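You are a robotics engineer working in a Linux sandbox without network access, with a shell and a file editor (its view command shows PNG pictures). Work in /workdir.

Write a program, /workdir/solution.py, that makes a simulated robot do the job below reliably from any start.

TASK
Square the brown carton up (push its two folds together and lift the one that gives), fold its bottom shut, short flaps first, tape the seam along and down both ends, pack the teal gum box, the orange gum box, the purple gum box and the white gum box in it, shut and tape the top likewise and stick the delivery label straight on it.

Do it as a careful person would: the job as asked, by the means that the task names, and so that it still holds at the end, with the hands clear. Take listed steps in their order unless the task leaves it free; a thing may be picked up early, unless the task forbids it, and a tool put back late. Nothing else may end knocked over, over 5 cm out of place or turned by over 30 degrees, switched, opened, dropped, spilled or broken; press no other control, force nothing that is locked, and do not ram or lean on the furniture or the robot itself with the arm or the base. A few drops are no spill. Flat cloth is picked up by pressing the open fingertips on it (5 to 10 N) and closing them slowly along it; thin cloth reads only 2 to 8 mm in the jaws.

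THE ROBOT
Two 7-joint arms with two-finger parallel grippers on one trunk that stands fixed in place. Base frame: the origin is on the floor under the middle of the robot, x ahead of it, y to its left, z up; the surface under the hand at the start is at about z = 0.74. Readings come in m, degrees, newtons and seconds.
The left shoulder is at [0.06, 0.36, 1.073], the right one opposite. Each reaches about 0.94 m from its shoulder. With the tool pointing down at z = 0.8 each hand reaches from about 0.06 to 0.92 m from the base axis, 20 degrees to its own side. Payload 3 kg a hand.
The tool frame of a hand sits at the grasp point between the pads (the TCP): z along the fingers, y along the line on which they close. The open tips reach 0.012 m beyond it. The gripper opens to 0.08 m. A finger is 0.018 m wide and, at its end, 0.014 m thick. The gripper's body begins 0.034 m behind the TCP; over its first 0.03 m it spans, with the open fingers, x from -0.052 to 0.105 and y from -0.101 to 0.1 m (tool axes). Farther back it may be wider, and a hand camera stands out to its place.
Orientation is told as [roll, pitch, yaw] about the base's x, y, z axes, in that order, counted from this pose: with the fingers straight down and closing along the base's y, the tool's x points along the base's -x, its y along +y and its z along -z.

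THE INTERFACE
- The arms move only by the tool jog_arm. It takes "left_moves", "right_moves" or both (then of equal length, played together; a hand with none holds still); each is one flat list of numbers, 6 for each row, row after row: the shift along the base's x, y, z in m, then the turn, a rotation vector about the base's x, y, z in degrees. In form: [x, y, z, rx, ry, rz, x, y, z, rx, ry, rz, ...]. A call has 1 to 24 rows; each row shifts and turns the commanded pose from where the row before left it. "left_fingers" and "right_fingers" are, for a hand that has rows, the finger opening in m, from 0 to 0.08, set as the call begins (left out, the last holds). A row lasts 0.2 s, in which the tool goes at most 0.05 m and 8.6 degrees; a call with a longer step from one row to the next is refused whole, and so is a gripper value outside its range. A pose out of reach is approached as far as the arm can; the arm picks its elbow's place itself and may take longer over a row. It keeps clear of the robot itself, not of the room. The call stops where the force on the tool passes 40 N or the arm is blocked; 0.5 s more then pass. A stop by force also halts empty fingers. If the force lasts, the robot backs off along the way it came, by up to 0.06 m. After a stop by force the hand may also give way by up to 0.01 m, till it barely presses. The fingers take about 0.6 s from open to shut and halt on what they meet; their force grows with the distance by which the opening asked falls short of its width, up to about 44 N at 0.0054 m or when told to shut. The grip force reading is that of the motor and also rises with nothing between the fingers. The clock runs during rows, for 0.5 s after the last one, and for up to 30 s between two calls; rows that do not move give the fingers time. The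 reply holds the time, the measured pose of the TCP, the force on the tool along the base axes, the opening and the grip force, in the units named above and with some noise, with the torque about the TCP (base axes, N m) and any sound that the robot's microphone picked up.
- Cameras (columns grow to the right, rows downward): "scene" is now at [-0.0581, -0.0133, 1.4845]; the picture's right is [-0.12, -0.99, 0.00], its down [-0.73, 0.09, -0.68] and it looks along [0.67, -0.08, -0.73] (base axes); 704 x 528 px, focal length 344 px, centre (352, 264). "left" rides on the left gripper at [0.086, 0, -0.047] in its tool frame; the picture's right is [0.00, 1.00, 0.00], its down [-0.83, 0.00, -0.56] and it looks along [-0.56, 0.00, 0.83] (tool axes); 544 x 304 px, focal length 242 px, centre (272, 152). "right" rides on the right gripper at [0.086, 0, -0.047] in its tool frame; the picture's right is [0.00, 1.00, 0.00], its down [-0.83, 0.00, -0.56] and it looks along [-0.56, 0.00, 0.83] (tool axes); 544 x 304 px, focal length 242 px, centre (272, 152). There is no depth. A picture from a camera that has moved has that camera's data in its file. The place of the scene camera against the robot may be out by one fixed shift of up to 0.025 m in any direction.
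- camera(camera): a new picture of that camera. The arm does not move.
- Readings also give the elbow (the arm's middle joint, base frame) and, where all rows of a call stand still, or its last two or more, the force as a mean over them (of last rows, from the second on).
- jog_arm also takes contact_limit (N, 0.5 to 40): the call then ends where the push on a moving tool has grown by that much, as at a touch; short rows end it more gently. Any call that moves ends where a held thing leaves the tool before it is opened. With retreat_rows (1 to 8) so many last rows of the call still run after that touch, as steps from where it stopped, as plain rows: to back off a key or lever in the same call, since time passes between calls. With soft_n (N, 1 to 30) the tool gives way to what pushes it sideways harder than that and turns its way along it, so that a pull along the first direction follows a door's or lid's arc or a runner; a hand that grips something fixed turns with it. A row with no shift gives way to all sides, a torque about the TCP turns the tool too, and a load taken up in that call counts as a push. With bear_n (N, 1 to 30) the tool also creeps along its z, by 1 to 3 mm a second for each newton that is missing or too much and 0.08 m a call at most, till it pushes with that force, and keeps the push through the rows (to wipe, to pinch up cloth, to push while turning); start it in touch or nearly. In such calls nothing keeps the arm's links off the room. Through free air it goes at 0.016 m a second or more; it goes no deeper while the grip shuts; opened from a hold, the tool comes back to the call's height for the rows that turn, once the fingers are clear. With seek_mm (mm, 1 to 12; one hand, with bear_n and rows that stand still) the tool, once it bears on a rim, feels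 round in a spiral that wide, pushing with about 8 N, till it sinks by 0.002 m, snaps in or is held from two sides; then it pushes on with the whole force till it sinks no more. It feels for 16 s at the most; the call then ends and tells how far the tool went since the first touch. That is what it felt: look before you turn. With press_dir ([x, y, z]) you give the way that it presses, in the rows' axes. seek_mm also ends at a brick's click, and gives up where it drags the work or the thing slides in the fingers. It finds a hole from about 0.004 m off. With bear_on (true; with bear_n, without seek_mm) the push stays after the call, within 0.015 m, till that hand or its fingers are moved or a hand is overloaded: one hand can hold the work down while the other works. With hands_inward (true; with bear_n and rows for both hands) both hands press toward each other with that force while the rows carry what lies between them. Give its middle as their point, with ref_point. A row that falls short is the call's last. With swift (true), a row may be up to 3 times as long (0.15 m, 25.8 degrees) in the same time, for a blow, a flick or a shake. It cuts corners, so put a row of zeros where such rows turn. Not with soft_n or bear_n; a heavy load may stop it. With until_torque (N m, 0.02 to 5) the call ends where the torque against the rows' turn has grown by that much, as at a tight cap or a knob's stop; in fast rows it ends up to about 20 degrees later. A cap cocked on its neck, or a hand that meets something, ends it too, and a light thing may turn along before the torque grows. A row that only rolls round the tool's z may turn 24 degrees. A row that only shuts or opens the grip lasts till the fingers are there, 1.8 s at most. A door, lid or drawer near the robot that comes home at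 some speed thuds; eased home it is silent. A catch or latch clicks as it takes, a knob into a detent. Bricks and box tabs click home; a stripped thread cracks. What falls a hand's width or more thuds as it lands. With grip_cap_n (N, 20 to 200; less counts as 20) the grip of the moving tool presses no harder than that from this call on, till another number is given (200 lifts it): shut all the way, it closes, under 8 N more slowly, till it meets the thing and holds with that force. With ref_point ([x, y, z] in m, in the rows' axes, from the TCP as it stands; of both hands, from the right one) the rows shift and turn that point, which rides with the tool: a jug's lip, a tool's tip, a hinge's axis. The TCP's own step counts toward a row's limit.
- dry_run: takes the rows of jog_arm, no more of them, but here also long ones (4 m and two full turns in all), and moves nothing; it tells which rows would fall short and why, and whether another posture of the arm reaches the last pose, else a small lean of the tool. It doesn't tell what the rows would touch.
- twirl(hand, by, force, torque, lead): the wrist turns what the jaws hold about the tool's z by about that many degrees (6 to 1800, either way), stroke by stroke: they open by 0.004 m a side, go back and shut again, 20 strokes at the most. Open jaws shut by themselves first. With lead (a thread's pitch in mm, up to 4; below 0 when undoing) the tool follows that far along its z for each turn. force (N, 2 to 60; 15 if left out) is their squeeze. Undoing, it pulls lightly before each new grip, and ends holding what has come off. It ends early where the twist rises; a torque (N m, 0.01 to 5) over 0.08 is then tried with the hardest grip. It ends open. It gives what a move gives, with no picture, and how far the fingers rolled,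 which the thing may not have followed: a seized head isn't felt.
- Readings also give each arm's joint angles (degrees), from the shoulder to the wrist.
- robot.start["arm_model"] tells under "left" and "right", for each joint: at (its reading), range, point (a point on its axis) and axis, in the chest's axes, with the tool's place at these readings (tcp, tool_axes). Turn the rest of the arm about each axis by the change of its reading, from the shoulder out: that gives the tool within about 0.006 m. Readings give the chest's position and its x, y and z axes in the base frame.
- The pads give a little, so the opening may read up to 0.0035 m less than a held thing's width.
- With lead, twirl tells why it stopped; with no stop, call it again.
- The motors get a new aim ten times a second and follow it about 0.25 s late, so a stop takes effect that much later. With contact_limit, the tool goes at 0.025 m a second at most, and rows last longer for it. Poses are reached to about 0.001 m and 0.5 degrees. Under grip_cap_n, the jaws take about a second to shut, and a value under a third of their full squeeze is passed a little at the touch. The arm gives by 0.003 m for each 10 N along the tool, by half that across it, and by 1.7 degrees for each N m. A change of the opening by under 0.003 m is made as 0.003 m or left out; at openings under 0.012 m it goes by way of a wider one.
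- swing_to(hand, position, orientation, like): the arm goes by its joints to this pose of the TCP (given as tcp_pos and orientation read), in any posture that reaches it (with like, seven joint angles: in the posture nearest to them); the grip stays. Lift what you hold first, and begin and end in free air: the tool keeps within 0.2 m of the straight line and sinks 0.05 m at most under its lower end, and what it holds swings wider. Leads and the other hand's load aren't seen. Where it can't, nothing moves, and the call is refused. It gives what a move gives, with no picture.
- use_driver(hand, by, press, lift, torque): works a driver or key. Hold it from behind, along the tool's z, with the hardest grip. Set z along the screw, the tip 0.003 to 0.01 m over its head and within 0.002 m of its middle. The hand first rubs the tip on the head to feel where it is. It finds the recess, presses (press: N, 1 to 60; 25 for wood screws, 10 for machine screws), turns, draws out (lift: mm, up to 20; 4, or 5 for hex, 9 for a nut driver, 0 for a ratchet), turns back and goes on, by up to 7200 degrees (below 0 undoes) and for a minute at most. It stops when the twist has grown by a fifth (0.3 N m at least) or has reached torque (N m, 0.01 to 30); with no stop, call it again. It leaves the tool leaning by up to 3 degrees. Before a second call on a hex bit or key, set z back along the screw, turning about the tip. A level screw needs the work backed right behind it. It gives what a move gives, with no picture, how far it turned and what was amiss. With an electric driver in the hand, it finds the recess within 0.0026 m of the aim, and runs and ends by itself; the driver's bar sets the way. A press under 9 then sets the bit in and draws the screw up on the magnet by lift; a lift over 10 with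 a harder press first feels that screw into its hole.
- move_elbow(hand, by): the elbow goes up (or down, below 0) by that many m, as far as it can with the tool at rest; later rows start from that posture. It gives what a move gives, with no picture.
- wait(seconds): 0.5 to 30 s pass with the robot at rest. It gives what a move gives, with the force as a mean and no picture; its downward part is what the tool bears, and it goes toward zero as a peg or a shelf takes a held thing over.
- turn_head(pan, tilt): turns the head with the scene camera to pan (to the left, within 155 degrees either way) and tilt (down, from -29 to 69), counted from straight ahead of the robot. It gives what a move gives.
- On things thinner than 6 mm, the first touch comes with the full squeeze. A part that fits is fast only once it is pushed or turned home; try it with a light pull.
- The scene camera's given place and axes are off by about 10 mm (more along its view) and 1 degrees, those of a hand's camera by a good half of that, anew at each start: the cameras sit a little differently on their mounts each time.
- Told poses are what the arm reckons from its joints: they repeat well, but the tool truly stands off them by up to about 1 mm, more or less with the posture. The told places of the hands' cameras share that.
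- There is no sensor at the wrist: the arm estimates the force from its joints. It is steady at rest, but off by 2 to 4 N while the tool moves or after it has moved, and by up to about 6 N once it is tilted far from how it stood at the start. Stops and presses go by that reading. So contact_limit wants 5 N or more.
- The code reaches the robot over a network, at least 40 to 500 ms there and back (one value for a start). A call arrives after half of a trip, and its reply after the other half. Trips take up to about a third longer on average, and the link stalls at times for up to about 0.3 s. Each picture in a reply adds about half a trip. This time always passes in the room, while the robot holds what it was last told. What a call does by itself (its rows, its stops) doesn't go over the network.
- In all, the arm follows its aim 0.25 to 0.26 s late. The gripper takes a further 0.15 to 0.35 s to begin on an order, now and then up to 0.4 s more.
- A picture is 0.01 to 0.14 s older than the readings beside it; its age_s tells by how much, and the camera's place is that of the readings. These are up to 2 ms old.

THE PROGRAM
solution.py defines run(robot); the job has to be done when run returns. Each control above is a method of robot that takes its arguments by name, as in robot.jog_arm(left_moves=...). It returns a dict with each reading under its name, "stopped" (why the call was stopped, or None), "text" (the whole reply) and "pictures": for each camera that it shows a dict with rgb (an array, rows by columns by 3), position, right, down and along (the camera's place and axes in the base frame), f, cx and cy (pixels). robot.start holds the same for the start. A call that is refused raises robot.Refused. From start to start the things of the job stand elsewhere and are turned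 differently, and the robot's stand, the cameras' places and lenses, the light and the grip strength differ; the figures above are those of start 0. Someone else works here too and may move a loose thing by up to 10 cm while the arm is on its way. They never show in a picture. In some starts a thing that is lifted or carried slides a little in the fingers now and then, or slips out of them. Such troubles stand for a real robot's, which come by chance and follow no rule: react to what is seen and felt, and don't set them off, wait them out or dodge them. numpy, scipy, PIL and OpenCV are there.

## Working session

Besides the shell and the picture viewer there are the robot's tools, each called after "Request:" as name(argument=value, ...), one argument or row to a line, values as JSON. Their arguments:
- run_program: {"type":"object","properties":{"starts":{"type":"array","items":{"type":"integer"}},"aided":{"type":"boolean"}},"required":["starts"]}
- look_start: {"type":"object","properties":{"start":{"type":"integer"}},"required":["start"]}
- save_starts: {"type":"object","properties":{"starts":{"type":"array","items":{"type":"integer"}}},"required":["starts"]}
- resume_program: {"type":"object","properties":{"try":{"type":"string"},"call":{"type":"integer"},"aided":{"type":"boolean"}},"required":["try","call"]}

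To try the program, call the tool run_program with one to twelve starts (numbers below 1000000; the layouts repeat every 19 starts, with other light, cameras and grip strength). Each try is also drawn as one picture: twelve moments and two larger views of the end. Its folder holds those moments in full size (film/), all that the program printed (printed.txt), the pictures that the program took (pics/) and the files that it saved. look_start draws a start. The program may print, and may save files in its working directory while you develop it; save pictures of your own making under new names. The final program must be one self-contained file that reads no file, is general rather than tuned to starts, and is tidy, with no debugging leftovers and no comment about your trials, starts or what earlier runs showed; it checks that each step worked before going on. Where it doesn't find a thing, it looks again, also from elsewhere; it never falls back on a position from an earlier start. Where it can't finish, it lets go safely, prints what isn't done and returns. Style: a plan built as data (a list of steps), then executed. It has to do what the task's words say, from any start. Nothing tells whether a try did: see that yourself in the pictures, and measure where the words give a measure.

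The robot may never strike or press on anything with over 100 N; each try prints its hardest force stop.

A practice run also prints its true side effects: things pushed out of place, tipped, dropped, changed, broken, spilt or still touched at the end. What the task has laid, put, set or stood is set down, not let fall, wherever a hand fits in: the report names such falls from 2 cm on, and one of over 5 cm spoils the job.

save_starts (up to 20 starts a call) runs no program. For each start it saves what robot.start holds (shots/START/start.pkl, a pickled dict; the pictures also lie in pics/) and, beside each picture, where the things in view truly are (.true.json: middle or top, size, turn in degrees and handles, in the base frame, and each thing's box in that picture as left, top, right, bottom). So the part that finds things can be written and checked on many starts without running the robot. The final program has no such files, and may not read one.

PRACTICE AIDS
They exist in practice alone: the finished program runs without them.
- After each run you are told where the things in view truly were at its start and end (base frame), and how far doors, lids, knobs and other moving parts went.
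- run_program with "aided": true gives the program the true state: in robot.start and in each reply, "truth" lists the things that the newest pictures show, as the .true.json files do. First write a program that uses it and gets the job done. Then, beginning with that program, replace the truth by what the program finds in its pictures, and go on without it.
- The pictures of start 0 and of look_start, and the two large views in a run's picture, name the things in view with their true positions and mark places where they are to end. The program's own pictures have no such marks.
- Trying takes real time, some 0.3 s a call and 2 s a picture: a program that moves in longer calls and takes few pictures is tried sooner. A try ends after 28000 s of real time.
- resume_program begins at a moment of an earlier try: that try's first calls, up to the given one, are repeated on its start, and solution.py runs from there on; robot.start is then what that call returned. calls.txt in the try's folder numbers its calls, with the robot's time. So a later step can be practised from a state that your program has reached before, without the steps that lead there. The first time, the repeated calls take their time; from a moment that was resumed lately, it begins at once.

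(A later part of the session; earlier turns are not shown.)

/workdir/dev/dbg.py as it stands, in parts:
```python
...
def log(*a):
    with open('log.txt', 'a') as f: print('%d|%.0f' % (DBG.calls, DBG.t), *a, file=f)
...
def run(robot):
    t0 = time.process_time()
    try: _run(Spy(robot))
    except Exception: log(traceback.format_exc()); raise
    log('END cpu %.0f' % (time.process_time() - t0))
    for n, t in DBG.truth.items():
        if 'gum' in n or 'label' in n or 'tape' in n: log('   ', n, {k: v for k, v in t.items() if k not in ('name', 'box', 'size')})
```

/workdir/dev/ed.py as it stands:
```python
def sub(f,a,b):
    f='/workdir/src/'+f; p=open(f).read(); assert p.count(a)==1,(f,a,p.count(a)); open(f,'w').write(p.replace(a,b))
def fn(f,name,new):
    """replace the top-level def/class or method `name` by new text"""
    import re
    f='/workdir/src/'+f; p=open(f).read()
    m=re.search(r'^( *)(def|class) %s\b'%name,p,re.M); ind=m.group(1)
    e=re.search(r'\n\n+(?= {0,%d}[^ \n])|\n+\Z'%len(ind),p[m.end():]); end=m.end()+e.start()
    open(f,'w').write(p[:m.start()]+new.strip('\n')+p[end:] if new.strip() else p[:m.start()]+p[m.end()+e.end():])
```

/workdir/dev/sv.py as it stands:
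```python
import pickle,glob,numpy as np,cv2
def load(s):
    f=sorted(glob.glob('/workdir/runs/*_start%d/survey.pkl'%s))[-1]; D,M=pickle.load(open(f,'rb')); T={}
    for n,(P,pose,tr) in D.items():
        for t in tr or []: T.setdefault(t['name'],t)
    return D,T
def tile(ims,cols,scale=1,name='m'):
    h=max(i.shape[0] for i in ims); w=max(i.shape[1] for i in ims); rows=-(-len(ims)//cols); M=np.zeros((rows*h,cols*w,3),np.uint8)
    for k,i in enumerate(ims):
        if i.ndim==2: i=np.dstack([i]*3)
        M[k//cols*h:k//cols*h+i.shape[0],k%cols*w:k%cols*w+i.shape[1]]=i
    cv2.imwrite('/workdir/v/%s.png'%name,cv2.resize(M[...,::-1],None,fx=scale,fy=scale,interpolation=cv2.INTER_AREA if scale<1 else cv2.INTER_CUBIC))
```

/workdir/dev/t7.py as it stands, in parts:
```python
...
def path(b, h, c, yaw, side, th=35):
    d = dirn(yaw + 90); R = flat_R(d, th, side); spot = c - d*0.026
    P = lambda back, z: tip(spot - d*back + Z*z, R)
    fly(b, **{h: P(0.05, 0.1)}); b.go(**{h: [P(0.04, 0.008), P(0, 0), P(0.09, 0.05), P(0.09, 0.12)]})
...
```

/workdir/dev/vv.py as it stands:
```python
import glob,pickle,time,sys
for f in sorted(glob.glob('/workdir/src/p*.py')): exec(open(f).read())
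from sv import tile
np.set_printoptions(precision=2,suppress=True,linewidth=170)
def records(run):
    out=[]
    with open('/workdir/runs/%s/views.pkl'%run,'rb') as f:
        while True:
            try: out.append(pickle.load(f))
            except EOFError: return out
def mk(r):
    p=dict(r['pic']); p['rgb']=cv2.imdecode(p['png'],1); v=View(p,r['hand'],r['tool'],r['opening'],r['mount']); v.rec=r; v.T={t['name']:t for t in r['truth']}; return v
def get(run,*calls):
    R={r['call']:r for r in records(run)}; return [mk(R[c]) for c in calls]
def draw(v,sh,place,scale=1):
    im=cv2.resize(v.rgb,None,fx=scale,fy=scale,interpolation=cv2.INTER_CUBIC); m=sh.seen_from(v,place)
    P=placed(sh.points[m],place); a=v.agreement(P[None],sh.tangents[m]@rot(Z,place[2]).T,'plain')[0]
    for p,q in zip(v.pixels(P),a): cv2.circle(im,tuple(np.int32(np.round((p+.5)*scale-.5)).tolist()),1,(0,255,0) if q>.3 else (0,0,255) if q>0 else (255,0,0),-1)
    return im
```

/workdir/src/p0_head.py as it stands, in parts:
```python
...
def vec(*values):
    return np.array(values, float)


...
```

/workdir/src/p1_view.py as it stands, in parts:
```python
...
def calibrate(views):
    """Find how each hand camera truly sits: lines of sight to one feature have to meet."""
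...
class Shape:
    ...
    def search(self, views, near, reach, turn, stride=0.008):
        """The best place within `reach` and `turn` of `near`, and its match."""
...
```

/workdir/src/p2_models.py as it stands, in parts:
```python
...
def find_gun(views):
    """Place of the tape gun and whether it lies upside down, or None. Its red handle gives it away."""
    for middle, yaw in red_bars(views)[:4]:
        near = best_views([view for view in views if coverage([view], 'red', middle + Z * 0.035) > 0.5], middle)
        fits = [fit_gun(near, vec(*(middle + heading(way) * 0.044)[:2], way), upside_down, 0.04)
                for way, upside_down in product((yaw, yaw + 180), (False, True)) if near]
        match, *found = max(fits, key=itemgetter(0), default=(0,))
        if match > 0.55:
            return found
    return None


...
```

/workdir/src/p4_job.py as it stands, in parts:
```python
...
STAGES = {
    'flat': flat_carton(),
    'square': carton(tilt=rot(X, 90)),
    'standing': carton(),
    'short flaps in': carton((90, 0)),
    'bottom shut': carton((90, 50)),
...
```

Request:
run_program(
  starts=[0,4,9,1,10,11,13,14],
  aided=true,
)

```text
start 0: the program crashed; ended at 15 s after 13 calls; force stops 0; side effects: none; picture: runs/047_start0/film.png
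truly, at the start (base frame, m): brown carton middle [0.54, -0.164, 0.742], turned -136.0 degrees; teal gum box middle [0.566, 0.025, 0.758], turned -92.0 degrees; brown carton inside top [0.511, -0.134, 0.806], turned -136.0 degrees; orange gum box middle [0.506, 0.109, 0.758], turned -76.0 degrees; purple gum box middle [0.671, 0.003, 0.758], turned -151.0 degrees; white gum box middle [0.635, 0.112, 0.758], turned -17.0 degrees; delivery label middle [0.764, 0.11, 0.815], turned -96.0 degrees; brown carton left top flap middle [0.617, -0.195, 0.748], turned to 0.0 degrees (shut 90.0, open 0.0); brown carton left wall middle [0.564, -0.141, 0.748], turned to 2.0 degrees (shut 90.0, open 0.0); brown carton front top flap middle [0.596, -0.221, 0.742], turned to 0.0 degrees (shut 90.0, open 0.0); brown carton back wall middle [0.451, -0.251, 0.75], turned to 178.0 degrees (shut 90.0, open 0.0); brown carton back top flap middle [0.507, -0.308, 0.75], turned to 0.0 degrees (shut 90.0, open 0.0); brown carton left bottom flap middle [0.51, -0.087, 0.748], turned to 0.0 degrees (shut 90.0, open 0.0); brown carton front bottom flap middle [0.484, -0.107, 0.742], turned to 0.0 degrees (shut 90.0, open 0.0); brown carton back bottom flap middle [0.395, -0.194, 0.75], turned to 0.0 degrees (shut 90.0, open 0.0); white lead middle [0.591, 0.28, 0.743]
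truly, at the end (base frame, m): brown carton middle [0.54, -0.164, 0.742], turned -136.0 degrees; teal gum box middle [0.566, 0.025, 0.758], turned -92.0 degrees; brown carton inside top [0.511, -0.134, 0.806], turned -136.0 degrees; orange gum box middle [0.506, 0.109, 0.758], turned -76.0 degrees; purple gum box middle [0.671, 0.003, 0.758], turned -151.0 degrees; white gum box middle [0.635, 0.112, 0.758], turned -17.0 degrees; delivery label middle [0.764, 0.11, 0.815], turned -96.0 degrees; brown carton back top flap middle [0.507, -0.308, 0.75], turned to 0.0 degrees (shut 90.0, open 0.0); brown carton front top flap middle [0.596, -0.221, 0.742], turned to 0.0 degrees (shut 90.0, open 0.0); brown carton left top flap middle [0.617, -0.195, 0.748], turned to 0.0 degrees (shut 90.0, open 0.0); white plug middle [0.709, 0.232, 0.746], turned -90.0 degrees; white lead middle [0.591, 0.28, 0.743]; label feeder middle [0.807, 0.105, 0.777], turned -96.0 degrees; brown carton back wall middle [0.451, -0.251, 0.75], turned to 178.0 degrees (shut 90.0, open 0.0); brown carton left wall middle [0.564, -0.141, 0.748], turned to 2.0 degrees (shut 90.0, open 0.0); carton leaflet middle [0.863, -0.201, 0.873], turned -98.0 degrees
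truly, parts that move: brown carton left top flap turns from 90 (shut) to 0 (open) degrees: 0 at the start, 0 to 0 on the way, 0 at the end; brown carton left wall turns from 90 (shut) to 0 (open) degrees: 2 at the start, 2 to 2 on the way, 2 at the end; brown carton front top flap turns from 90 (shut) to 0 (open) degrees: 0 at the start, 0 to 0 on the way, 0 at the end; brown carton back wall turns from 90 (shut) to 0 (open) degrees: 178 at the start, 178 to 178 on the way, 178 at the end; brown carton back top flap turns from 90 (shut) to 0 (open) degrees: 0 at the start, 0 to 0 on the way, 0 at the end; brown carton left bottom flap turns from 90 (shut) to 0 (open) degrees: 0 at the start, 0 to 0 on the way, 0 at the end; brown carton front bottom flap turns from 90 (shut) to 0 (open) degrees: 0 at the start, 0 to 0 on the way, 0 at the end; brown carton back bottom flap turns from 90 (shut) to 0 (open) degrees: 0 at the start, 0 to 0 on the way, 0 at the end
Traceback (most recent call last):
  File "solution.py", line 1661, in run
    try: _run(Spy(robot))
         ~~~~^^^^^^^^^^^^
  File "solution.py", line 1563, in run
    if not carry_out(job, step, (Trouble, robot.Refused)):
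           ~~~~~~~~~^^^^^^^^^^^^^^^^^^^^^^^^^^^^^^^^^^^^^
  File "solution.py", line 1656, in carry_out
    return _carry(job, step._replace(act=act), troubles)
  File "solution.py", line 1552, in carry_out
    step.act(job)
    ~~~~~~~~^^^^^
  File "solution.py", line 1654, in act
    try: step.act(job)
         ~~~~~~~~^^^^^
  File "solution.py", line 826, in survey
    job.gun_home, _ = job.seek('tape gun', find_gun, views)
                      ~~~~~~~~^^^^^^^^^^^^^^^^^^^^^^^^^^^^^
  File "solution.py", line 1637, in seek
    e = 'err %s tilt %s' % (vec((p[0] - c[0]) * 1e3, (p[1] - c[1]) * 1e3, wrap(p[2] - t['yaw'], 90)), t.get('tilt'))
                                                                               ~^^^
IndexError: list index out of range

start 4: the program crashed; ended at 14 s after 13 calls; force stops 0; side effects: none; picture: runs/047_start4/film.png
truly, at the start (base frame, m): brown carton middle [0.622, -0.096, 0.742], turned -106.0 degrees; teal gum box middle [0.517, 0.108, 0.758], turned 154.0 degrees; brown carton inside top [0.581, -0.084, 0.806], turned -106.0 degrees; orange gum box middle [0.676, 0.205, 0.758], turned -84.0 degrees; purple gum box middle [0.789, 0.27, 0.758], turned -179.0 degrees; white gum box middle [0.729, 0.065, 0.758], turned -96.0 degrees; delivery label middle [0.799, 0.151, 0.815], turned -91.0 degrees; brown carton back top flap middle [0.663, -0.238, 0.75], turned to 0.0 degrees (shut 90.0, open 0.0); brown carton back wall middle [0.587, -0.215, 0.75], turned to 178.0 degrees (shut 90.0, open 0.0); white lead middle [0.641, 0.38, 0.743]; brown carton back bottom flap middle [0.51, -0.193, 0.75], turned to 0.0 degrees (shut 90.0, open 0.0); red tape gun middle [0.695, -0.445, 0.769], turned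 9.0 degrees; brown carton front top flap middle [0.699, -0.118, 0.742], turned to 0.0 degrees (shut 90.0, open 0.0); brown carton left top flap middle [0.704, -0.086, 0.748], turned to 0.0 degrees (shut 90.0, open 0.0); brown carton left wall middle [0.631, -0.064, 0.748], turned to 2.0 degrees (shut 90.0, open 0.0); brown carton front bottom flap middle [0.545, -0.073, 0.742], turned to 0.0 degrees (shut 90.0, open 0.0)
truly, at the end (base frame, m): brown carton middle [0.622, -0.096, 0.742], turned -106.0 degrees; teal gum box middle [0.517, 0.108, 0.758], turned 154.0 degrees; brown carton inside top [0.581, -0.084, 0.806], turned -106.0 degrees; orange gum box middle [0.676, 0.205, 0.758], turned -84.0 degrees; purple gum box middle [0.789, 0.27, 0.758], turned -179.0 degrees; white gum box middle [0.729, 0.065, 0.758], turned -96.0 degrees; delivery label middle [0.799, 0.151, 0.815], turned -91.0 degrees; brown carton back top flap middle [0.663, -0.238, 0.75], turned to 0.0 degrees (shut 90.0, open 0.0); brown carton back wall middle [0.587, -0.215, 0.75], turned to 178.0 degrees (shut 90.0, open 0.0); red tape gun middle [0.695, -0.445, 0.769], turned 9.0 degrees; brown carton back bottom flap middle [0.51, -0.193, 0.75], turned to 0.0 degrees (shut 90.0, open 0.0); brown carton left bottom flap middle [0.558, -0.043, 0.748], turned to 0.0 degrees (shut 90.0, open 0.0); brown carton left wall middle [0.631, -0.064, 0.748], turned to 2.0 degrees (shut 90.0, open 0.0); label feeder middle [0.842, 0.15, 0.777], turned -91.0 degrees; brown carton front bottom flap middle [0.545, -0.073, 0.742], turned to 0.0 degrees (shut 90.0, open 0.0); brown carton front top flap middle [0.699, -0.118, 0.742], turned to 0.0 degrees (shut 90.0, open 0.0)
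truly, parts that move: brown carton back top flap turns from 90 (shut) to 0 (open) degrees: 0 at the start, 0 to 0 on the way, 0 at the end; brown carton back wall turns from 90 (shut) to 0 (open) degrees: 178 at the start, 178 to 178 on the way, 178 at the end; brown carton back bottom flap turns from 90 (shut) to 0 (open) degrees: 0 at the start, 0 to 0 on the way, 0 at the end; brown carton front top flap turns from 90 (shut) to 0 (open) degrees: 0 at the start, 0 to 0 on the way, 0 at the end; brown carton left top flap turns from 90 (shut) to 0 (open) degrees: 0 at the start, 0 to 0 on the way, 0 at the end; brown carton left wall turns from 90 (shut) to 0 (open) degrees: 2 at the start, 2 to 2 on the way, 2 at the end; brown carton front bottom flap turns from 90 (shut) to 0 (open) degrees: 0 at the start, 0 to 0 on the way, 0 at the end; brown carton left bottom flap turns from 90 (shut) to 0 (open) degrees: 0 at the start, 0 to 0 on the way, 0 at the end
Traceback (most recent call last):
  File "solution.py", line 1661, in run
    try: _run(Spy(robot))
         ~~~~^^^^^^^^^^^^
  File "solution.py", line 1563, in run
    if not carry_out(job, step, (Trouble, robot.Refused)):
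           ~~~~~~~~~^^^^^^^^^^^^^^^^^^^^^^^^^^^^^^^^^^^^^
  File "solution.py", line 1656, in carry_out
    return _carry(job, step._replace(act=act), troubles)
  File "solution.py", line 1552, in carry_out
    step.act(job)
    ~~~~~~~~^^^^^
  File "solution.py", line 1654, in act
    try: step.act(job)
         ~~~~~~~~^^^^^
  File "solution.py", line 826, in survey
    job.gun_home, _ = job.seek('tape gun', find_gun, views)
                      ~~~~~~~~^^^^^^^^^^^^^^^^^^^^^^^^^^^^^
  File "solution.py", line 1637, in seek
    e = 'err %s tilt %s' % (vec((p[0] - c[0]) * 1e3, (p[1] - c[1]) * 1e3, wrap(p[2] - t['yaw'], 90)), t.get('tilt'))
                                                                               ~^^^
IndexError: list index out of range

start 9: the program crashed; ended at 13 s after 13 calls; force stops 0; side effects: none; picture: runs/047_start9/film.png
truly, at the start (base frame, m): teal gum box middle [0.691, 0.133, 0.758], turned -77.0 degrees; brown carton inside top [0.726, -0.16, 0.806], turned 151.0 degrees; orange gum box middle [0.641, 0.238, 0.758], turned 3.0 degrees; purple gum box middle [0.718, 0.045, 0.758], turned 126.0 degrees; white gum box middle [0.792, 0.189, 0.758], turned 115.0 degrees; delivery label middle [0.89, 0.16, 0.815], turned -63.0 degrees; brown carton back top flap middle [0.557, -0.207, 0.75], turned to 0.0 degrees (shut 90.0, open 0.0); brown carton back wall middle [0.596, -0.137, 0.75], turned to 178.0 degrees (shut 90.0, open 0.0); brown carton right bottom flap middle [0.604, -0.054, 0.744], turned to -0.0 degrees (shut 90.0, open 0.0); brown carton back bottom flap middle [0.635, -0.066, 0.75], turned to 0.0 degrees (shut 90.0, open 0.0); brown carton front top flap middle [0.667, -0.267, 0.742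], turned to 0.0 degrees (shut 90.0, open 0.0); brown carton left top flap middle [0.697, -0.279, 0.748], turned to 0.0 degrees (shut 90.0, open 0.0); brown carton left wall middle [0.734, -0.212, 0.748], turned to 2.0 degrees (shut 90.0, open 0.0); white lead middle [0.691, 0.38, 0.743]; brown carton front bottom flap middle [0.744, -0.127, 0.742], turned to 0.0 degrees (shut 90.0, open 0.0); red tape gun middle [0.672, -0.393, 0.769], turned -6.0 degrees
truly, at the end (base frame, m): teal gum box middle [0.691, 0.133, 0.758], turned -77.0 degrees; brown carton inside top [0.726, -0.16, 0.806], turned 151.0 degrees; orange gum box middle [0.641, 0.238, 0.758], turned 3.0 degrees; purple gum box middle [0.718, 0.045, 0.758], turned 126.0 degrees; white gum box middle [0.792, 0.189, 0.758], turned 115.0 degrees; delivery label middle [0.89, 0.16, 0.815], turned -63.0 degrees; red tape gun middle [0.672, -0.393, 0.769], turned -6.0 degrees; brown carton front top flap middle [0.667, -0.267, 0.742], turned to 0.0 degrees (shut 90.0, open 0.0); brown carton left top flap middle [0.697, -0.279, 0.748], turned to 0.0 degrees (shut 90.0, open 0.0); brown carton back top flap middle [0.557, -0.207, 0.75], turned to 0.0 degrees (shut 90.0, open 0.0); brown carton left wall middle [0.734, -0.212, 0.748], turned to 2.0 degrees (shut 90.0, open 0.0); brown carton back wall middle [0.596, -0.137, 0.75], turned to 178.0 degrees (shut 90.0, open 0.0); brown carton back bottom flap middle [0.635, -0.066, 0.75], turned to 0.0 degrees (shut 90.0, open 0.0); brown carton left bottom flap middle [0.771, -0.146, 0.748], turned to 0.0 degrees (shut 90.0, open 0.0); brown carton front bottom flap middle [0.744, -0.127, 0.742], turned to 0.0 degrees (shut 90.0, open 0.0); white lead middle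 [0.691, 0.38, 0.743]
truly, parts that move: brown carton back top flap turns from 90 (shut) to 0 (open) degrees: 0 at the start, 0 to 0 on the way, 0 at the end; brown carton back wall turns from 90 (shut) to 0 (open) degrees: 178 at the start, 178 to 178 on the way, 178 at the end; brown carton right bottom flap turns from 90 (shut) to 0 (open) degrees: -0 at the start, -0 to -0 on the way, -0 at the end; brown carton back bottom flap turns from 90 (shut) to 0 (open) degrees: 0 at the start, 0 to 0 on the way, 0 at the end; brown carton front top flap turns from 90 (shut) to 0 (open) degrees: 0 at the start, 0 to 0 on the way, 0 at the end; brown carton left top flap turns from 90 (shut) to 0 (open) degrees: 0 at the start, 0 to 0 on the way, 0 at the end; brown carton left wall turns from 90 (shut) to 0 (open) degrees: 2 at the start, 2 to 2 on the way, 2 at the end; brown carton front bottom flap turns from 90 (shut) to 0 (open) degrees: 0 at the start, 0 to 0 on the way, 0 at the end
Traceback (most recent call last):
  File "solution.py", line 1661, in run
    try: _run(Spy(robot))
         ~~~~^^^^^^^^^^^^
  File "solution.py", line 1563, in run
    if not carry_out(job, step, (Trouble, robot.Refused)):
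           ~~~~~~~~~^^^^^^^^^^^^^^^^^^^^^^^^^^^^^^^^^^^^^
  File "solution.py", line 1656, in carry_out
    return _carry(job, step._replace(act=act), troubles)
  File "solution.py", line 1552, in carry_out
    step.act(job)
    ~~~~~~~~^^^^^
  File "solution.py", line 1654, in act
    try: step.act(job)
         ~~~~~~~~^^^^^
  File "solution.py", line 826, in survey
    job.gun_home, _ = job.seek('tape gun', find_gun, views)
                      ~~~~~~~~^^^^^^^^^^^^^^^^^^^^^^^^^^^^^
  File "solution.py", line 1637, in seek
    e = 'err %s tilt %s' % (vec((p[0] - c[0]) * 1e3, (p[1] - c[1]) * 1e3, wrap(p[2] - t['yaw'], 90)), t.get('tilt'))
                                                                               ~^^^
IndexError: list index out of range

start 1: the program crashed; ended at 14 s after 13 calls; force stops 0; side effects: none; picture: runs/047_start1/film.png
truly, at the start (base frame, m): brown carton middle [0.737, -0.069, 0.742], turned -105.0 degrees; teal gum box middle [0.686, 0.171, 0.758], turned 138.0 degrees; brown carton inside top [0.697, -0.058, 0.806], turned -105.0 degrees; orange gum box middle [0.575, 0.024, 0.758], turned 177.0 degrees; purple gum box middle [0.804, 0.109, 0.758], turned -92.0 degrees; white gum box middle [0.53, 0.203, 0.758], turned 27.0 degrees; delivery label middle [0.881, 0.177, 0.815], turned -82.0 degrees; brown carton back bottom flap middle [0.627, -0.168, 0.75], turned to 0.0 degrees (shut 90.0, open 0.0); brown carton back wall middle [0.704, -0.189, 0.75], turned to 178.0 degrees (shut 90.0, open 0.0); brown carton front bottom flap middle [0.66, -0.048, 0.742], turned to 0.0 degrees (shut 90.0, open 0.0); brown carton left bottom flap middle [0.672, -0.017, 0.748], turned to 0.0 degrees (shut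 90.0, open 0.0); brown carton left wall middle [0.746, -0.037, 0.748], turned to 2.0 degrees (shut 90.0, open 0.0); brown carton back top flap middle [0.782, -0.211, 0.75], turned to 0.0 degrees (shut 90.0, open 0.0); red tape gun middle [0.652, -0.373, 0.769], turned -22.0 degrees; brown carton front top flap middle [0.815, -0.09, 0.742], turned to 0.0 degrees (shut 90.0, open 0.0); brown carton left top flap middle [0.819, -0.058, 0.748], turned to 0.0 degrees (shut 90.0, open 0.0)
truly, at the end (base frame, m): brown carton middle [0.737, -0.069, 0.742], turned -105.0 degrees; teal gum box middle [0.686, 0.171, 0.758], turned 138.0 degrees; brown carton inside top [0.697, -0.058, 0.806], turned -105.0 degrees; orange gum box middle [0.575, 0.024, 0.758], turned 177.0 degrees; purple gum box middle [0.804, 0.109, 0.758], turned -92.0 degrees; white gum box middle [0.53, 0.203, 0.758], turned 27.0 degrees; delivery label middle [0.881, 0.177, 0.815], turned -82.0 degrees; red tape gun middle [0.652, -0.373, 0.769], turned -22.0 degrees; brown carton right wall middle [0.696, -0.221, 0.744], turned to 2.0 degrees (shut 90.0, open 0.0); brown carton back bottom flap middle [0.627, -0.168, 0.75], turned to 0.0 degrees (shut 90.0, open 0.0); brown carton back wall middle [0.704, -0.189, 0.75], turned to 178.0 degrees (shut 90.0, open 0.0); brown carton left bottom flap middle [0.672, -0.017, 0.748], turned to 0.0 degrees (shut 90.0, open 0.0); brown carton right top flap middle [0.769, -0.241, 0.744], turned to -0.0 degrees (shut 90.0, open 0.0); brown carton front bottom flap middle [0.66, -0.048, 0.742], turned to 0.0 degrees (shut 90.0, open 0.0); brown carton back top flap middle [0.782, -0.211, 0.75], turned to 0.0 degrees (shut 90.0, open 0.0); brown carton left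 wall middle [0.746, -0.037, 0.748], turned to 2.0 degrees (shut 90.0, open 0.0)
truly, parts that move: brown carton back bottom flap turns from 90 (shut) to 0 (open) degrees: 0 at the start, 0 to 0 on the way, 0 at the end; brown carton back wall turns from 90 (shut) to 0 (open) degrees: 178 at the start, 178 to 178 on the way, 178 at the end; brown carton front bottom flap turns from 90 (shut) to 0 (open) degrees: 0 at the start, 0 to 0 on the way, 0 at the end; brown carton left bottom flap turns from 90 (shut) to 0 (open) degrees: 0 at the start, 0 to 0 on the way, 0 at the end; brown carton left wall turns from 90 (shut) to 0 (open) degrees: 2 at the start, 2 to 2 on the way, 2 at the end; brown carton back top flap turns from 90 (shut) to 0 (open) degrees: 0 at the start, 0 to 0 on the way, 0 at the end; brown carton front top flap turns from 90 (shut) to 0 (open) degrees: 0 at the start, 0 to 0 on the way, 0 at the end; brown carton left top flap turns from 90 (shut) to 0 (open) degrees: 0 at the start, 0 to 0 on the way, 0 at the end
Traceback (most recent call last):
  File "solution.py", line 1661, in run
    try: _run(Spy(robot))
         ~~~~^^^^^^^^^^^^
  File "solution.py", line 1563, in run
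    if not carry_out(job, step, (Trouble, robot.Refused)):
           ~~~~~~~~~^^^^^^^^^^^^^^^^^^^^^^^^^^^^^^^^^^^^^
  File "solution.py", line 1656, in carry_out
    return _carry(job, step._replace(act=act), troubles)
  File "solution.py", line 1552, in carry_out
    step.act(job)
    ~~~~~~~~^^^^^
  File "solution.py", line 1654, in act
    try: step.act(job)
         ~~~~~~~~^^^^^
  File "solution.py", line 826, in survey
    job.gun_home, _ = job.seek('tape gun', find_gun, views)
                      ~~~~~~~~^^^^^^^^^^^^^^^^^^^^^^^^^^^^^
  File "solution.py", line 1637, in seek
    e = 'err %s tilt %s' % (vec((p[0] - c[0]) * 1e3, (p[1] - c[1]) * 1e3, wrap(p[2] - t['yaw'], 90)), t.get('tilt'))
                                                                               ~^^^
IndexError: list index out of range

start 10: the program crashed; ended at 16 s after 13 calls; force stops 0; side effects: none; picture: runs/047_start10/film.png
truly, at the start (base frame, m): brown carton middle [0.681, -0.236, 0.742], turned -87.0 degrees; teal gum box middle [0.611, -0.035, 0.758], turned 137.0 degrees; brown carton inside top [0.639, -0.238, 0.806], turned -87.0 degrees; orange gum box middle [0.476, -0.154, 0.758], turned -167.0 degrees; purple gum box middle [0.728, -0.063, 0.758], turned 32.0 degrees; white gum box middle [0.702, 0.04, 0.758], turned 87.0 degrees; delivery label middle [0.795, 0.062, 0.815], turned -86.0 degrees; brown carton back bottom flap middle [0.606, -0.364, 0.75], turned to 0.0 degrees (shut 90.0, open 0.0); brown carton back wall middle [0.686, -0.361, 0.75], turned to 178.0 degrees (shut 90.0, open 0.0); brown carton front bottom flap middle [0.601, -0.239, 0.742], turned to 0.0 degrees (shut 90.0, open 0.0); brown carton left bottom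 flap middle [0.603, -0.207, 0.748], turned to 0.0 degrees (shut 90.0, open 0.0); brown carton left wall middle [0.679, -0.203, 0.748], turned to 2.0 degrees (shut 90.0, open 0.0); brown carton back top flap middle [0.766, -0.357, 0.75], turned to 0.0 degrees (shut 90.0, open 0.0); brown carton front top flap middle [0.761, -0.232, 0.742], turned to 0.0 degrees (shut 90.0, open 0.0); brown carton left top flap middle [0.755, -0.2, 0.748], turned to 0.0 degrees (shut 90.0, open 0.0); white lead middle [0.641, 0.23, 0.743]
truly, at the end (base frame, m): brown carton middle [0.681, -0.236, 0.742], turned -87.0 degrees; teal gum box middle [0.611, -0.035, 0.758], turned 137.0 degrees; brown carton inside top [0.639, -0.238, 0.806], turned -87.0 degrees; orange gum box middle [0.476, -0.154, 0.758], turned -167.0 degrees; purple gum box middle [0.728, -0.063, 0.758], turned 32.0 degrees; white gum box middle [0.702, 0.04, 0.758], turned 87.0 degrees; delivery label middle [0.795, 0.062, 0.815], turned -86.0 degrees; brown carton back bottom flap middle [0.606, -0.364, 0.75], turned to 0.0 degrees (shut 90.0, open 0.0); brown carton back wall middle [0.686, -0.361, 0.75], turned to 178.0 degrees (shut 90.0, open 0.0); brown carton front bottom flap middle [0.601, -0.239, 0.742], turned to 0.0 degrees (shut 90.0, open 0.0); brown carton left bottom flap middle [0.603, -0.207, 0.748], turned to 0.0 degrees (shut 90.0, open 0.0); white lead middle [0.641, 0.23, 0.743]; brown carton left wall middle [0.679, -0.203, 0.748], turned to 2.0 degrees (shut 90.0, open 0.0); brown carton back top flap middle [0.766, -0.357, 0.75], turned to 0.0 degrees (shut 90.0, open 0.0); white plug middle [0.759, 0.182, 0.746], turned -90.0 degrees; brown carton front top flap middle [0.761, -0.232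, 0.742], turned to 0.0 degrees (shut 90.0, open 0.0)
truly, parts that move: brown carton back bottom flap turns from 90 (shut) to 0 (open) degrees: 0 at the start, 0 to 0 on the way, 0 at the end; brown carton back wall turns from 90 (shut) to 0 (open) degrees: 178 at the start, 178 to 178 on the way, 178 at the end; brown carton front bottom flap turns from 90 (shut) to 0 (open) degrees: 0 at the start, 0 to 0 on the way, 0 at the end; brown carton left bottom flap turns from 90 (shut) to 0 (open) degrees: 0 at the start, 0 to 0 on the way, 0 at the end; brown carton left wall turns from 90 (shut) to 0 (open) degrees: 2 at the start, 2 to 2 on the way, 2 at the end; brown carton back top flap turns from 90 (shut) to 0 (open) degrees: 0 at the start, 0 to 0 on the way, 0 at the end; brown carton front top flap turns from 90 (shut) to 0 (open) degrees: 0 at the start, 0 to 0 on the way, 0 at the end; brown carton left top flap turns from 90 (shut) to 0 (open) degrees: 0 at the start, 0 to 0 on the way, 0 at the end
Traceback (most recent call last):
  File "solution.py", line 1661, in run
    try: _run(Spy(robot))
         ~~~~^^^^^^^^^^^^
  File "solution.py", line 1563, in run
    if not carry_out(job, step, (Trouble, robot.Refused)):
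           ~~~~~~~~~^^^^^^^^^^^^^^^^^^^^^^^^^^^^^^^^^^^^^
  File "solution.py", line 1656, in carry_out
    return _carry(job, step._replace(act=act), troubles)
  File "solution.py", line 1552, in carry_out
    step.act(job)
    ~~~~~~~~^^^^^
  File "solution.py", line 1654, in act
    try: step.act(job)
         ~~~~~~~~^^^^^
  File "solution.py", line 826, in survey
    job.gun_home, _ = job.seek('tape gun', find_gun, views)
                      ~~~~~~~~^^^^^^^^^^^^^^^^^^^^^^^^^^^^^
  File "solution.py", line 1637, in seek
    e = 'err %s tilt %s' % (vec((p[0] - c[0]) * 1e3, (p[1] - c[1]) * 1e3, wrap(p[2] - t['yaw'], 90)), t.get('tilt'))
                                                                               ~^^^
IndexError: list index out of range

start 11: the program crashed; ended at 70 s after 34 calls; force stops 0; side effects: none; picture: runs/047_start11/film.png
truly, at the start (base frame, m): brown carton middle [0.75, -0.124, 0.742], turned -123.0 degrees; teal gum box middle [0.616, 0.138, 0.758], turned -108.0 degrees; brown carton inside top [0.714, -0.101, 0.806], turned -123.0 degrees; orange gum box middle [0.725, 0.163, 0.758], turned -61.0 degrees; purple gum box middle [0.61, 0.052, 0.758], turned -125.0 degrees; white gum box middle [0.766, 0.068, 0.758], turned -142.0 degrees; delivery label middle [0.859, 0.079, 0.815], turned -96.0 degrees; brown carton back bottom flap middle [0.615, -0.186, 0.75], turned to 0.0 degrees (shut 90.0, open 0.0); brown carton back wall middle [0.682, -0.229, 0.75], turned to 178.0 degrees (shut 90.0, open 0.0); brown carton front bottom flap middle [0.682, -0.081, 0.742], turned to 0.0 degrees (shut 90.0, open 0.0); white lead middle [0.691, 0.28, 0.743]; brown carton left bottom flap middle [0.703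, -0.055, 0.748], turned to 0.0 degrees (shut 90.0, open 0.0); brown carton back top flap middle [0.75, -0.272, 0.75], turned to 0.0 degrees (shut 90.0, open 0.0); brown carton left wall middle [0.767, -0.096, 0.748], turned to 2.0 degrees (shut 90.0, open 0.0); white plug middle [0.809, 0.328, 0.746], turned -90.0 degrees; white plug middle [0.809, 0.232, 0.746], turned -90.0 degrees
truly, at the end (base frame, m): teal gum box middle [0.616, 0.138, 0.758], turned -108.0 degrees; brown carton inside top [0.714, -0.101, 0.806], turned -123.0 degrees; orange gum box middle [0.725, 0.163, 0.758], turned -61.0 degrees; purple gum box middle [0.61, 0.052, 0.758], turned -125.0 degrees; white gum box middle [0.766, 0.068, 0.758], turned -142.0 degrees; delivery label middle [0.859, 0.079, 0.815], turned -96.0 degrees; brown carton back bottom flap middle [0.615, -0.186, 0.75], turned to 0.0 degrees (shut 90.0, open 0.0)
truly, parts that move: brown carton back bottom flap turns from 90 (shut) to 0 (open) degrees: 0 at the start, 0 to 0 on the way, 0 at the end; brown carton back wall turns from 90 (shut) to 0 (open) degrees: 178 at the start, 178 to 178 on the way, 178 at the end; brown carton front bottom flap turns from 90 (shut) to 0 (open) degrees: 0 at the start, 0 to 0 on the way, 0 at the end; brown carton left bottom flap turns from 90 (shut) to 0 (open) degrees: 0 at the start, 0 to 0 on the way, 0 at the end; brown carton back top flap turns from 90 (shut) to 0 (open) degrees: 0 at the start, 0 to 0 on the way, 0 at the end; brown carton left wall turns from 90 (shut) to 0 (open) degrees: 2 at the start, 2 to 2 on the way, 2 at the end; brown carton right bottom flap turns from 90 (shut) to 0 (open) degrees: -0 at the start, -0 to -0 on the way, -0 at the end; brown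 carton right wall turns from 90 (shut) to 0 (open) degrees: 2 at the start, 2 to 2 on the way, 2 at the end
Traceback (most recent call last):
  File "solution.py", line 1661, in run
    try: _run(Spy(robot))
         ~~~~^^^^^^^^^^^^
  File "solution.py", line 1563, in run
    if not carry_out(job, step, (Trouble, robot.Refused)):
           ~~~~~~~~~^^^^^^^^^^^^^^^^^^^^^^^^^^^^^^^^^^^^^
  File "solution.py", line 1656, in carry_out
    return _carry(job, step._replace(act=act), troubles)
  File "solution.py", line 1552, in carry_out
    step.act(job)
    ~~~~~~~~^^^^^
  File "solution.py", line 1654, in act
    try: step.act(job)
         ~~~~~~~~^^^^^
  File "solution.py", line 826, in survey
    job.gun_home, _ = job.seek('tape gun', find_gun, views)
                      ~~~~~~~~^^^^^^^^^^^^^^^^^^^^^^^^^^^^^
  File "solution.py", line 1637, in seek
    e = 'err %s tilt %s' % (vec((p[0] - c[0]) * 1e3, (p[1] - c[1]) * 1e3, wrap(p[2] - t['yaw'], 90)), t.get('tilt'))
                                                                               ~^^^
IndexError: list index out of range

start 13: the program crashed; ended at 12 s after 13 calls; force stops 0; side effects: none; picture: runs/047_start13/film.png
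truly, at the start (base frame, m): brown carton middle [0.7, -0.077, 0.742], turned -79.0 degrees; teal gum box middle [0.531, 0.064, 0.758], turned 66.0 degrees; brown carton inside top [0.659, -0.085, 0.806], turned -79.0 degrees; orange gum box middle [0.667, 0.173, 0.758], turned 166.0 degrees; purple gum box middle [0.53, 0.179, 0.758], turned 90.0 degrees; white gum box middle [0.598, 0.288, 0.758], turned 7.0 degrees; delivery label middle [0.757, 0.163, 0.815], turned -72.0 degrees; brown carton back bottom flap middle [0.645, -0.215, 0.75], turned to 0.0 degrees (shut 90.0, open 0.0); brown carton back wall middle [0.724, -0.2, 0.75], turned to 178.0 degrees (shut 90.0, open 0.0); red tape gun middle [0.732, -0.37, 0.769], turned -3.0 degrees; brown carton front bottom flap middle [0.622, -0.092, 0.742], turned to 0.0 degrees (shut 90.0, open 0.0); brown carton back top flap middle [0.802, -0.185, 0.75], turned to 0.0 degrees (shut 90.0, open 0.0); brown carton left bottom flap middle [0.619, -0.059, 0.748], turned to 0.0 degrees (shut 90.0, open 0.0); brown carton left wall middle [0.694, -0.045, 0.748], turned to 2.0 degrees (shut 90.0, open 0.0); brown carton front top flap middle [0.779, -0.062, 0.742], turned to 0.0 degrees (shut 90.0, open 0.0); brown carton left top flap middle [0.769, -0.031, 0.748], turned to 0.0 degrees (shut 90.0, open 0.0)
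truly, at the end (base frame, m): brown carton middle [0.7, -0.077, 0.742], turned -79.0 degrees; teal gum box middle [0.531, 0.064, 0.758], turned 66.0 degrees; brown carton inside top [0.659, -0.085, 0.806], turned -79.0 degrees; orange gum box middle [0.667, 0.173, 0.758], turned 166.0 degrees; purple gum box middle [0.53, 0.179, 0.758], turned 90.0 degrees; white gum box middle [0.598, 0.288, 0.758], turned 7.0 degrees; delivery label middle [0.757, 0.163, 0.815], turned -72.0 degrees; brown carton back bottom flap middle [0.645, -0.215, 0.75], turned to 0.0 degrees (shut 90.0, open 0.0); red tape gun middle [0.732, -0.37, 0.769], turned -3.0 degrees; label feeder middle [0.797, 0.176, 0.777], turned -72.0 degrees; brown carton back wall middle [0.724, -0.2, 0.75], turned to 178.0 degrees (shut 90.0, open 0.0); brown carton left bottom flap middle [0.619, -0.059, 0.748], turned to 0.0 degrees (shut 90.0, open 0.0); brown carton left wall middle [0.694, -0.045, 0.748], turned to 2.0 degrees (shut 90.0, open 0.0); brown carton front bottom flap middle [0.622, -0.092, 0.742], turned to 0.0 degrees (shut 90.0, open 0.0); brown carton back top flap middle [0.802, -0.185, 0.75], turned to 0.0 degrees (shut 90.0, open 0.0); brown carton left top flap middle [0.769, -0.031, 0.748], turned to 0.0 degrees (shut 90.0, open 0.0)
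truly, parts that move: brown carton back bottom flap turns from 90 (shut) to 0 (open) degrees: 0 at the start, 0 to 0 on the way, 0 at the end; brown carton back wall turns from 90 (shut) to 0 (open) degrees: 178 at the start, 178 to 178 on the way, 178 at the end; brown carton front bottom flap turns from 90 (shut) to 0 (open) degrees: 0 at the start, 0 to 0 on the way, 0 at the end; brown carton back top flap turns from 90 (shut) to 0 (open) degrees: 0 at the start, 0 to 0 on the way, 0 at the end; brown carton left bottom flap turns from 90 (shut) to 0 (open) degrees: 0 at the start, 0 to 0 on the way, 0 at the end; brown carton left wall turns from 90 (shut) to 0 (open) degrees: 2 at the start, 2 to 2 on the way, 2 at the end; brown carton front top flap turns from 90 (shut) to 0 (open) degrees: 0 at the start, 0 to 0 on the way, 0 at the end; brown carton left top flap turns from 90 (shut) to 0 (open) degrees: 0 at the start, 0 to 0 on the way, 0 at the end
Traceback (most recent call last):
  File "solution.py", line 1661, in run
    try: _run(Spy(robot))
         ~~~~^^^^^^^^^^^^
  File "solution.py", line 1563, in run
    if not carry_out(job, step, (Trouble, robot.Refused)):
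           ~~~~~~~~~^^^^^^^^^^^^^^^^^^^^^^^^^^^^^^^^^^^^^
  File "solution.py", line 1656, in carry_out
    return _carry(job, step._replace(act=act), troubles)
  File "solution.py", line 1552, in carry_out
    step.act(job)
    ~~~~~~~~^^^^^
  File "solution.py", line 1654, in act
    try: step.act(job)
         ~~~~~~~~^^^^^
  File "solution.py", line 826, in survey
    job.gun_home, _ = job.seek('tape gun', find_gun, views)
                      ~~~~~~~~^^^^^^^^^^^^^^^^^^^^^^^^^^^^^
  File "solution.py", line 1637, in seek
    e = 'err %s tilt %s' % (vec((p[0] - c[0]) * 1e3, (p[1] - c[1]) * 1e3, wrap(p[2] - t['yaw'], 90)), t.get('tilt'))
                                                                               ~^^^
IndexError: list index out of range

start 14: the program crashed; ended at 18 s after 13 calls; force stops 0; side effects: none; picture: runs/047_start14/film.png
truly, at the start (base frame, m): brown carton middle [0.556, -0.104, 0.742], turned -78.0 degrees; teal gum box middle [0.56, 0.111, 0.758], turned -52.0 degrees; brown carton inside top [0.515, -0.112, 0.806], turned -78.0 degrees; orange gum box middle [0.69, 0.175, 0.758], turned 62.0 degrees; purple gum box middle [0.672, 0.269, 0.758], turned 65.0 degrees; white gum box middle [0.44, 0.262, 0.758], turned 14.0 degrees; delivery label middle [0.791, 0.141, 0.815], turned -92.0 degrees; brown carton back wall middle [0.582, -0.226, 0.75], turned to 178.0 degrees (shut 90.0, open 0.0); brown carton back top flap middle [0.66, -0.209, 0.75], turned to 0.0 degrees (shut 90.0, open 0.0); brown carton back bottom flap middle [0.504, -0.242, 0.75], turned to 0.0 degrees (shut 90.0, open 0.0); brown carton front top flap middle [0.634, -0.087, 0.742], turned to 0.0 degrees (shut 90.0, open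 0.0); brown carton left wall middle [0.549, -0.072, 0.748], turned to 2.0 degrees (shut 90.0, open 0.0); brown carton left top flap middle [0.624, -0.056, 0.748], turned to 0.0 degrees (shut 90.0, open 0.0); brown carton front bottom flap middle [0.478, -0.12, 0.742], turned to 0.0 degrees (shut 90.0, open 0.0); brown carton left bottom flap middle [0.475, -0.088, 0.748], turned to 0.0 degrees (shut 90.0, open 0.0); red tape gun middle [0.665, -0.417, 0.769], turned -4.0 degrees
truly, at the end (base frame, m): brown carton middle [0.556, -0.104, 0.742], turned -78.0 degrees; teal gum box middle [0.56, 0.111, 0.758], turned -52.0 degrees; brown carton inside top [0.515, -0.112, 0.806], turned -78.0 degrees; orange gum box middle [0.69, 0.175, 0.758], turned 62.0 degrees; purple gum box middle [0.672, 0.269, 0.758], turned 65.0 degrees; white gum box middle [0.44, 0.262, 0.758], turned 14.0 degrees; delivery label middle [0.791, 0.141, 0.815], turned -92.0 degrees; red tape gun middle [0.665, -0.417, 0.769], turned -4.0 degrees; brown carton back wall middle [0.582, -0.226, 0.75], turned to 178.0 degrees (shut 90.0, open 0.0); brown carton back top flap middle [0.66, -0.209, 0.75], turned to 0.0 degrees (shut 90.0, open 0.0); brown carton back bottom flap middle [0.504, -0.242, 0.75], turned to 0.0 degrees (shut 90.0, open 0.0); brown carton left top flap middle [0.624, -0.056, 0.748], turned to 0.0 degrees (shut 90.0, open 0.0); label feeder middle [0.834, 0.139, 0.777], turned -92.0 degrees; brown carton left wall middle [0.549, -0.072, 0.748], turned to 2.0 degrees (shut 90.0, open 0.0); brown carton front top flap middle [0.634, -0.087, 0.742], turned to 0.0 degrees (shut 90.0, open 0.0); white plug middle [0.709, 0.332, 0.746], turned -90.0 degrees
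truly, parts that move: brown carton back wall turns from 90 (shut) to 0 (open) degrees: 178 at the start, 178 to 178 on the way, 178 at the end; brown carton back top flap turns from 90 (shut) to 0 (open) degrees: 0 at the start, 0 to 0 on the way, 0 at the end; brown carton back bottom flap turns from 90 (shut) to 0 (open) degrees: 0 at the start, 0 to 0 on the way, 0 at the end; brown carton front top flap turns from 90 (shut) to 0 (open) degrees: 0 at the start, 0 to 0 on the way, 0 at the end; brown carton left wall turns from 90 (shut) to 0 (open) degrees: 2 at the start, 2 to 2 on the way, 2 at the end; brown carton left top flap turns from 90 (shut) to 0 (open) degrees: 0 at the start, 0 to 0 on the way, 0 at the end; brown carton front bottom flap turns from 90 (shut) to 0 (open) degrees: 0 at the start, 0 to 0 on the way, 0 at the end; brown carton left bottom flap turns from 90 (shut) to 0 (open) degrees: 0 at the start, 0 to 0 on the way, 0 at the end
Traceback (most recent call last):
  File "solution.py", line 1661, in run
    try: _run(Spy(robot))
         ~~~~^^^^^^^^^^^^
  File "solution.py", line 1563, in run
    if not carry_out(job, step, (Trouble, robot.Refused)):
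           ~~~~~~~~~^^^^^^^^^^^^^^^^^^^^^^^^^^^^^^^^^^^^^
  File "solution.py", line 1656, in carry_out
    return _carry(job, step._replace(act=act), troubles)
  File "solution.py", line 1552, in carry_out
    step.act(job)
    ~~~~~~~~^^^^^
  File "solution.py", line 1654, in act
    try: step.act(job)
         ~~~~~~~~^^^^^
  File "solution.py", line 826, in survey
    job.gun_home, _ = job.seek('tape gun', find_gun, views)
                      ~~~~~~~~^^^^^^^^^^^^^^^^^^^^^^^^^^^^^
  File "solution.py", line 1637, in seek
    e = 'err %s tilt %s' % (vec((p[0] - c[0]) * 1e3, (p[1] - c[1]) * 1e3, wrap(p[2] - t['yaw'], 90)), t.get('tilt'))
                                                                               ~^^^
IndexError: list index out of range
```

```bash
cd /workdir/dev; python3 - <<'E'
from ed import *
sub('p2_models.py',"""        match, *found = max(fits, key=itemgetter(0), default=(0,))
        if match > 0.55:
            return found""","""        best = max(fits, key=itemgetter(0), default=(0,))
        if best[0] > 0.55:
            return best[1:]""")
p=open('dbg.py').read()
p=p.replace("    except Exception: log(traceback.format_exc()); raise\n","    except Exception: log(traceback.format_exc()); print('CRASH')\n")
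open('dbg.py','w').write(p)
E
cat ../runs/047_start11/log.txt | cut -c1-200 | head -8; cat off.py | head -40; cat o2.py | head -60
```

```text
0|0 == 0 find the things
13|13    seek carton [751, -123, -122] err [0.7 1.3 0.7] tilt 0  
34|70 Traceback (most recent call last):
  File "solution.py", line 1661, in run
    try: _run(Spy(robot))
         ~~~~^^^^^^^^^^^^
  File "solution.py", line 1563, in run
    if not carry_out(job, step, (Trouble, robot.Refused)):
import sys
for f in ('base','e8','e9','e11','e12','s1','s2'): exec(open(f+'.py').read())
from fake import *
def log(*a): pass
def truth(b, *a, **k): pass
def gshow(*a): pass
def feel(b, hand, pose, x, limit, sense, goal, stiffness, stride=0.004):
    b.go(**{hand: pose(x)}); x += 0.012; b.go(**{hand: pose(x)}); return x
Bot.show = lambda s, tag='': None
import sys,glob,pickle,time
for f in sorted(glob.glob('/workdir/src/p*.py')): exec(open(f).read())
import fake; from fake import Fake; from lay import things; from sv import load
CAL=pickle.load(open('cal.pkl','rb'))
Fake.dry=None
_sw=Fake.swing_to
def feel(s,hand,pose,start,limit,sense,goal,stiffness,stride=0.004):
    s.move({hand:pose(start)}); x=start+0.016 if limit<0 else (start+limit)/2; s.move({hand:pose(x)}); return x
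Rig.feel=feel; Rig.holds=lambda s,h,width=None: True; Rig.look=lambda s,h: None
Job.sight=lambda s,*st: (s.rig.go_home(),st[0])[1]
def seek_box(s,c,views=()):
    if s.pending is not None: s.boxes[c]=(s.pending,BOX_RESTS[0]); s.pending=None
Job.seek_box=seek_box; Job.check_box=lambda s,c,h: None
Job.seek=lambda s,what,find,views=(): s.gun if 'gun' in what else s.label
find_gun=lambda v: J.gun; fit_gun=lambda v,p,u,r:(1,p,u)
coverage=lambda *a: 1
Rig.free_hands=lambda s: list(HANDS)
_do=draw_out
def draw_out(job,place,size,things,*w):
    print('   DRAW',place); job.pending=place-(.08,0,0); _do(job,place,size,things,*w)
def setup(s):
    global J
    T=things(s)
    if s<10: D,T2=load(s); T={**T2,**T}
    F=Fake(); J=Job(F); J.pending=None
    pl=lambda n,o=0: vec(*T[n]['centre'][:2],wrap(T[n]['yaw']+o))
    J.carton=pl('brown carton') if s!=9 else vec(.66,-.1,151); J.label=pl('delivery label',90)
    g=pl('red tape gun') if 'red tape gun' in T else vec(.66,-.46,0); J.gun_home=vec(*placed(vec(-.045,-.0186,0),g)[:2],g[2]); J.gun=J.gun_home,False
    J.boxes={c:(pl(c+' gum box',90),BOX_RESTS[0]) for c in COLOURS if c+' gum box' in T}
    J.work[0]=np.clip(J.label[0]-0.235,0.515,0.53)
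    if s<10: J.ground=standing_ground([View(D[h+str(k)][0],h,D[h+str(k)][1],.08,CAL[s][h]) for h in HANDS for k in range(4)],J.boxes.values(),J.label)
    else:
        loc=unplaced(GRID,J.label); tk=(abs(loc[...,0]-.04)<.055)&(abs(loc[...,1])<.06); tk|=(GRID[...,0]>max(.76,J.label[0]+.02))&(GRID[...,1]>J.label[1]-.5); tk=np.maximum.accumulate(tk,axis=0)
        J.ground=CELL*(ndimage.distance_transform_edt(~tk)-ndimage.distance_transform_edt(tk))
    def obst(P):
        d=ndimage.map_coordinates(J.ground,((P-GRID[0,0])[:,:2]/CELL).T,order=1,mode='nearest'); z=P[:,2]-TABLE
        leaf=P[:,1]<J.label[1]-.06; h=np.where(leaf,np.minimum(-2.7*d,.265),.08); h=np.where(d<0,h,0)
        a=np.where(d>0,np.maximum(d,z-.08*~leaf-0*leaf),np.where(leaf&(h<.265),(z-h)/2.9,z-h))
        return np.where(P[:,1]<J.label[1]-.5,1,a)
    F.obst=obst
    return F,J
if __name__=='__main__':
    which=[int(x) for x in sys.argv[2].split(',')]
    for s in eval(sys.argv[1]):
        F,J=setup(s); print('== start',s); J.rig.go_home()
        for k in which:
            st=PLAN[k]
            if k==0:
                for _ in J.scan(): pass
            else:
                if k==3: J.carton=OPENING_PLACE
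                if k>6 and k!=22: J.carton=J.work
                if k==22: J.carton=label_station(J)
                if k in (4,5,6): J.carton=OPENING_PLACE
                try: st.act(J)
                except Trouble as e: print('TROUBLE',e)
            if k in(8,19): st.done(J)
            if 13<=k<=16: J.packed[COLOURS[k-13]]=lower_stack(J)[0]
            J.rig.go_home(); F.report('%d %s'%(k,st.name[:13]))
```

```bash
cd /workdir/dev; cat > g6.py <<'E'
exec(open('vv.py').read())
import os
for run in sorted(glob.glob('/workdir/runs/047_*')):
    run=os.path.basename(run); R=records(run); V=[mk(r) for r in R[:8]]; t=time.process_time(); calibrate(V)
    T={}
    for v in V: T.update(v.T)
    c=T['brown carton inside top'] if 'brown carton inside top' in T else None
    out=[]
    for vs in (V[:4],):
        t=time.process_time(); p,m=STAGES['flat'].search(vs,vec(.62,-.12,0),.24,180,.012); out.append((np.round(p,3),round(m,2),round(time.process_time()-t)))
    print(run,out,T.get('brown carton',{}).get('centre'),T.get('brown carton',{}).get('yaw'))
E
python3 g6.py
```

```text
047_start0 [(array([   0.54,   -0.16, -135.35]), np.float64(0.49), 13)] [0.54, -0.164, 0.742] -136.0
047_start1 [(array([   0.74,   -0.07, -104.79]), np.float64(0.54), 11)] [0.737, -0.069, 0.742] -105.0
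047_start10 [(array([  0.68,  -0.24, -86.9 ]), np.float64(0.54), 11)] [0.681, -0.236, 0.742] -87.0
047_start11 [(array([   0.75,   -0.12, -122.27]), np.float64(0.49), 12)] [0.75, -0.124, 0.742] -123.0
047_start13 [(array([  0.7 ,  -0.08, -78.73]), np.float64(0.5), 11)] [0.7, -0.077, 0.742] -79.0
047_start14 [(array([  0.56,  -0.1 , -77.56]), np.float64(0.5), 12)] [0.556, -0.104, 0.742] -78.0
047_start4 [(array([   0.62,   -0.09, -106.08]), np.float64(0.51), 12)] [0.622, -0.096, 0.742] -106.0
047_start9 [(array([  0.71,  -0.2 , 151.04]), np.float64(0.52), 12)] None None
```

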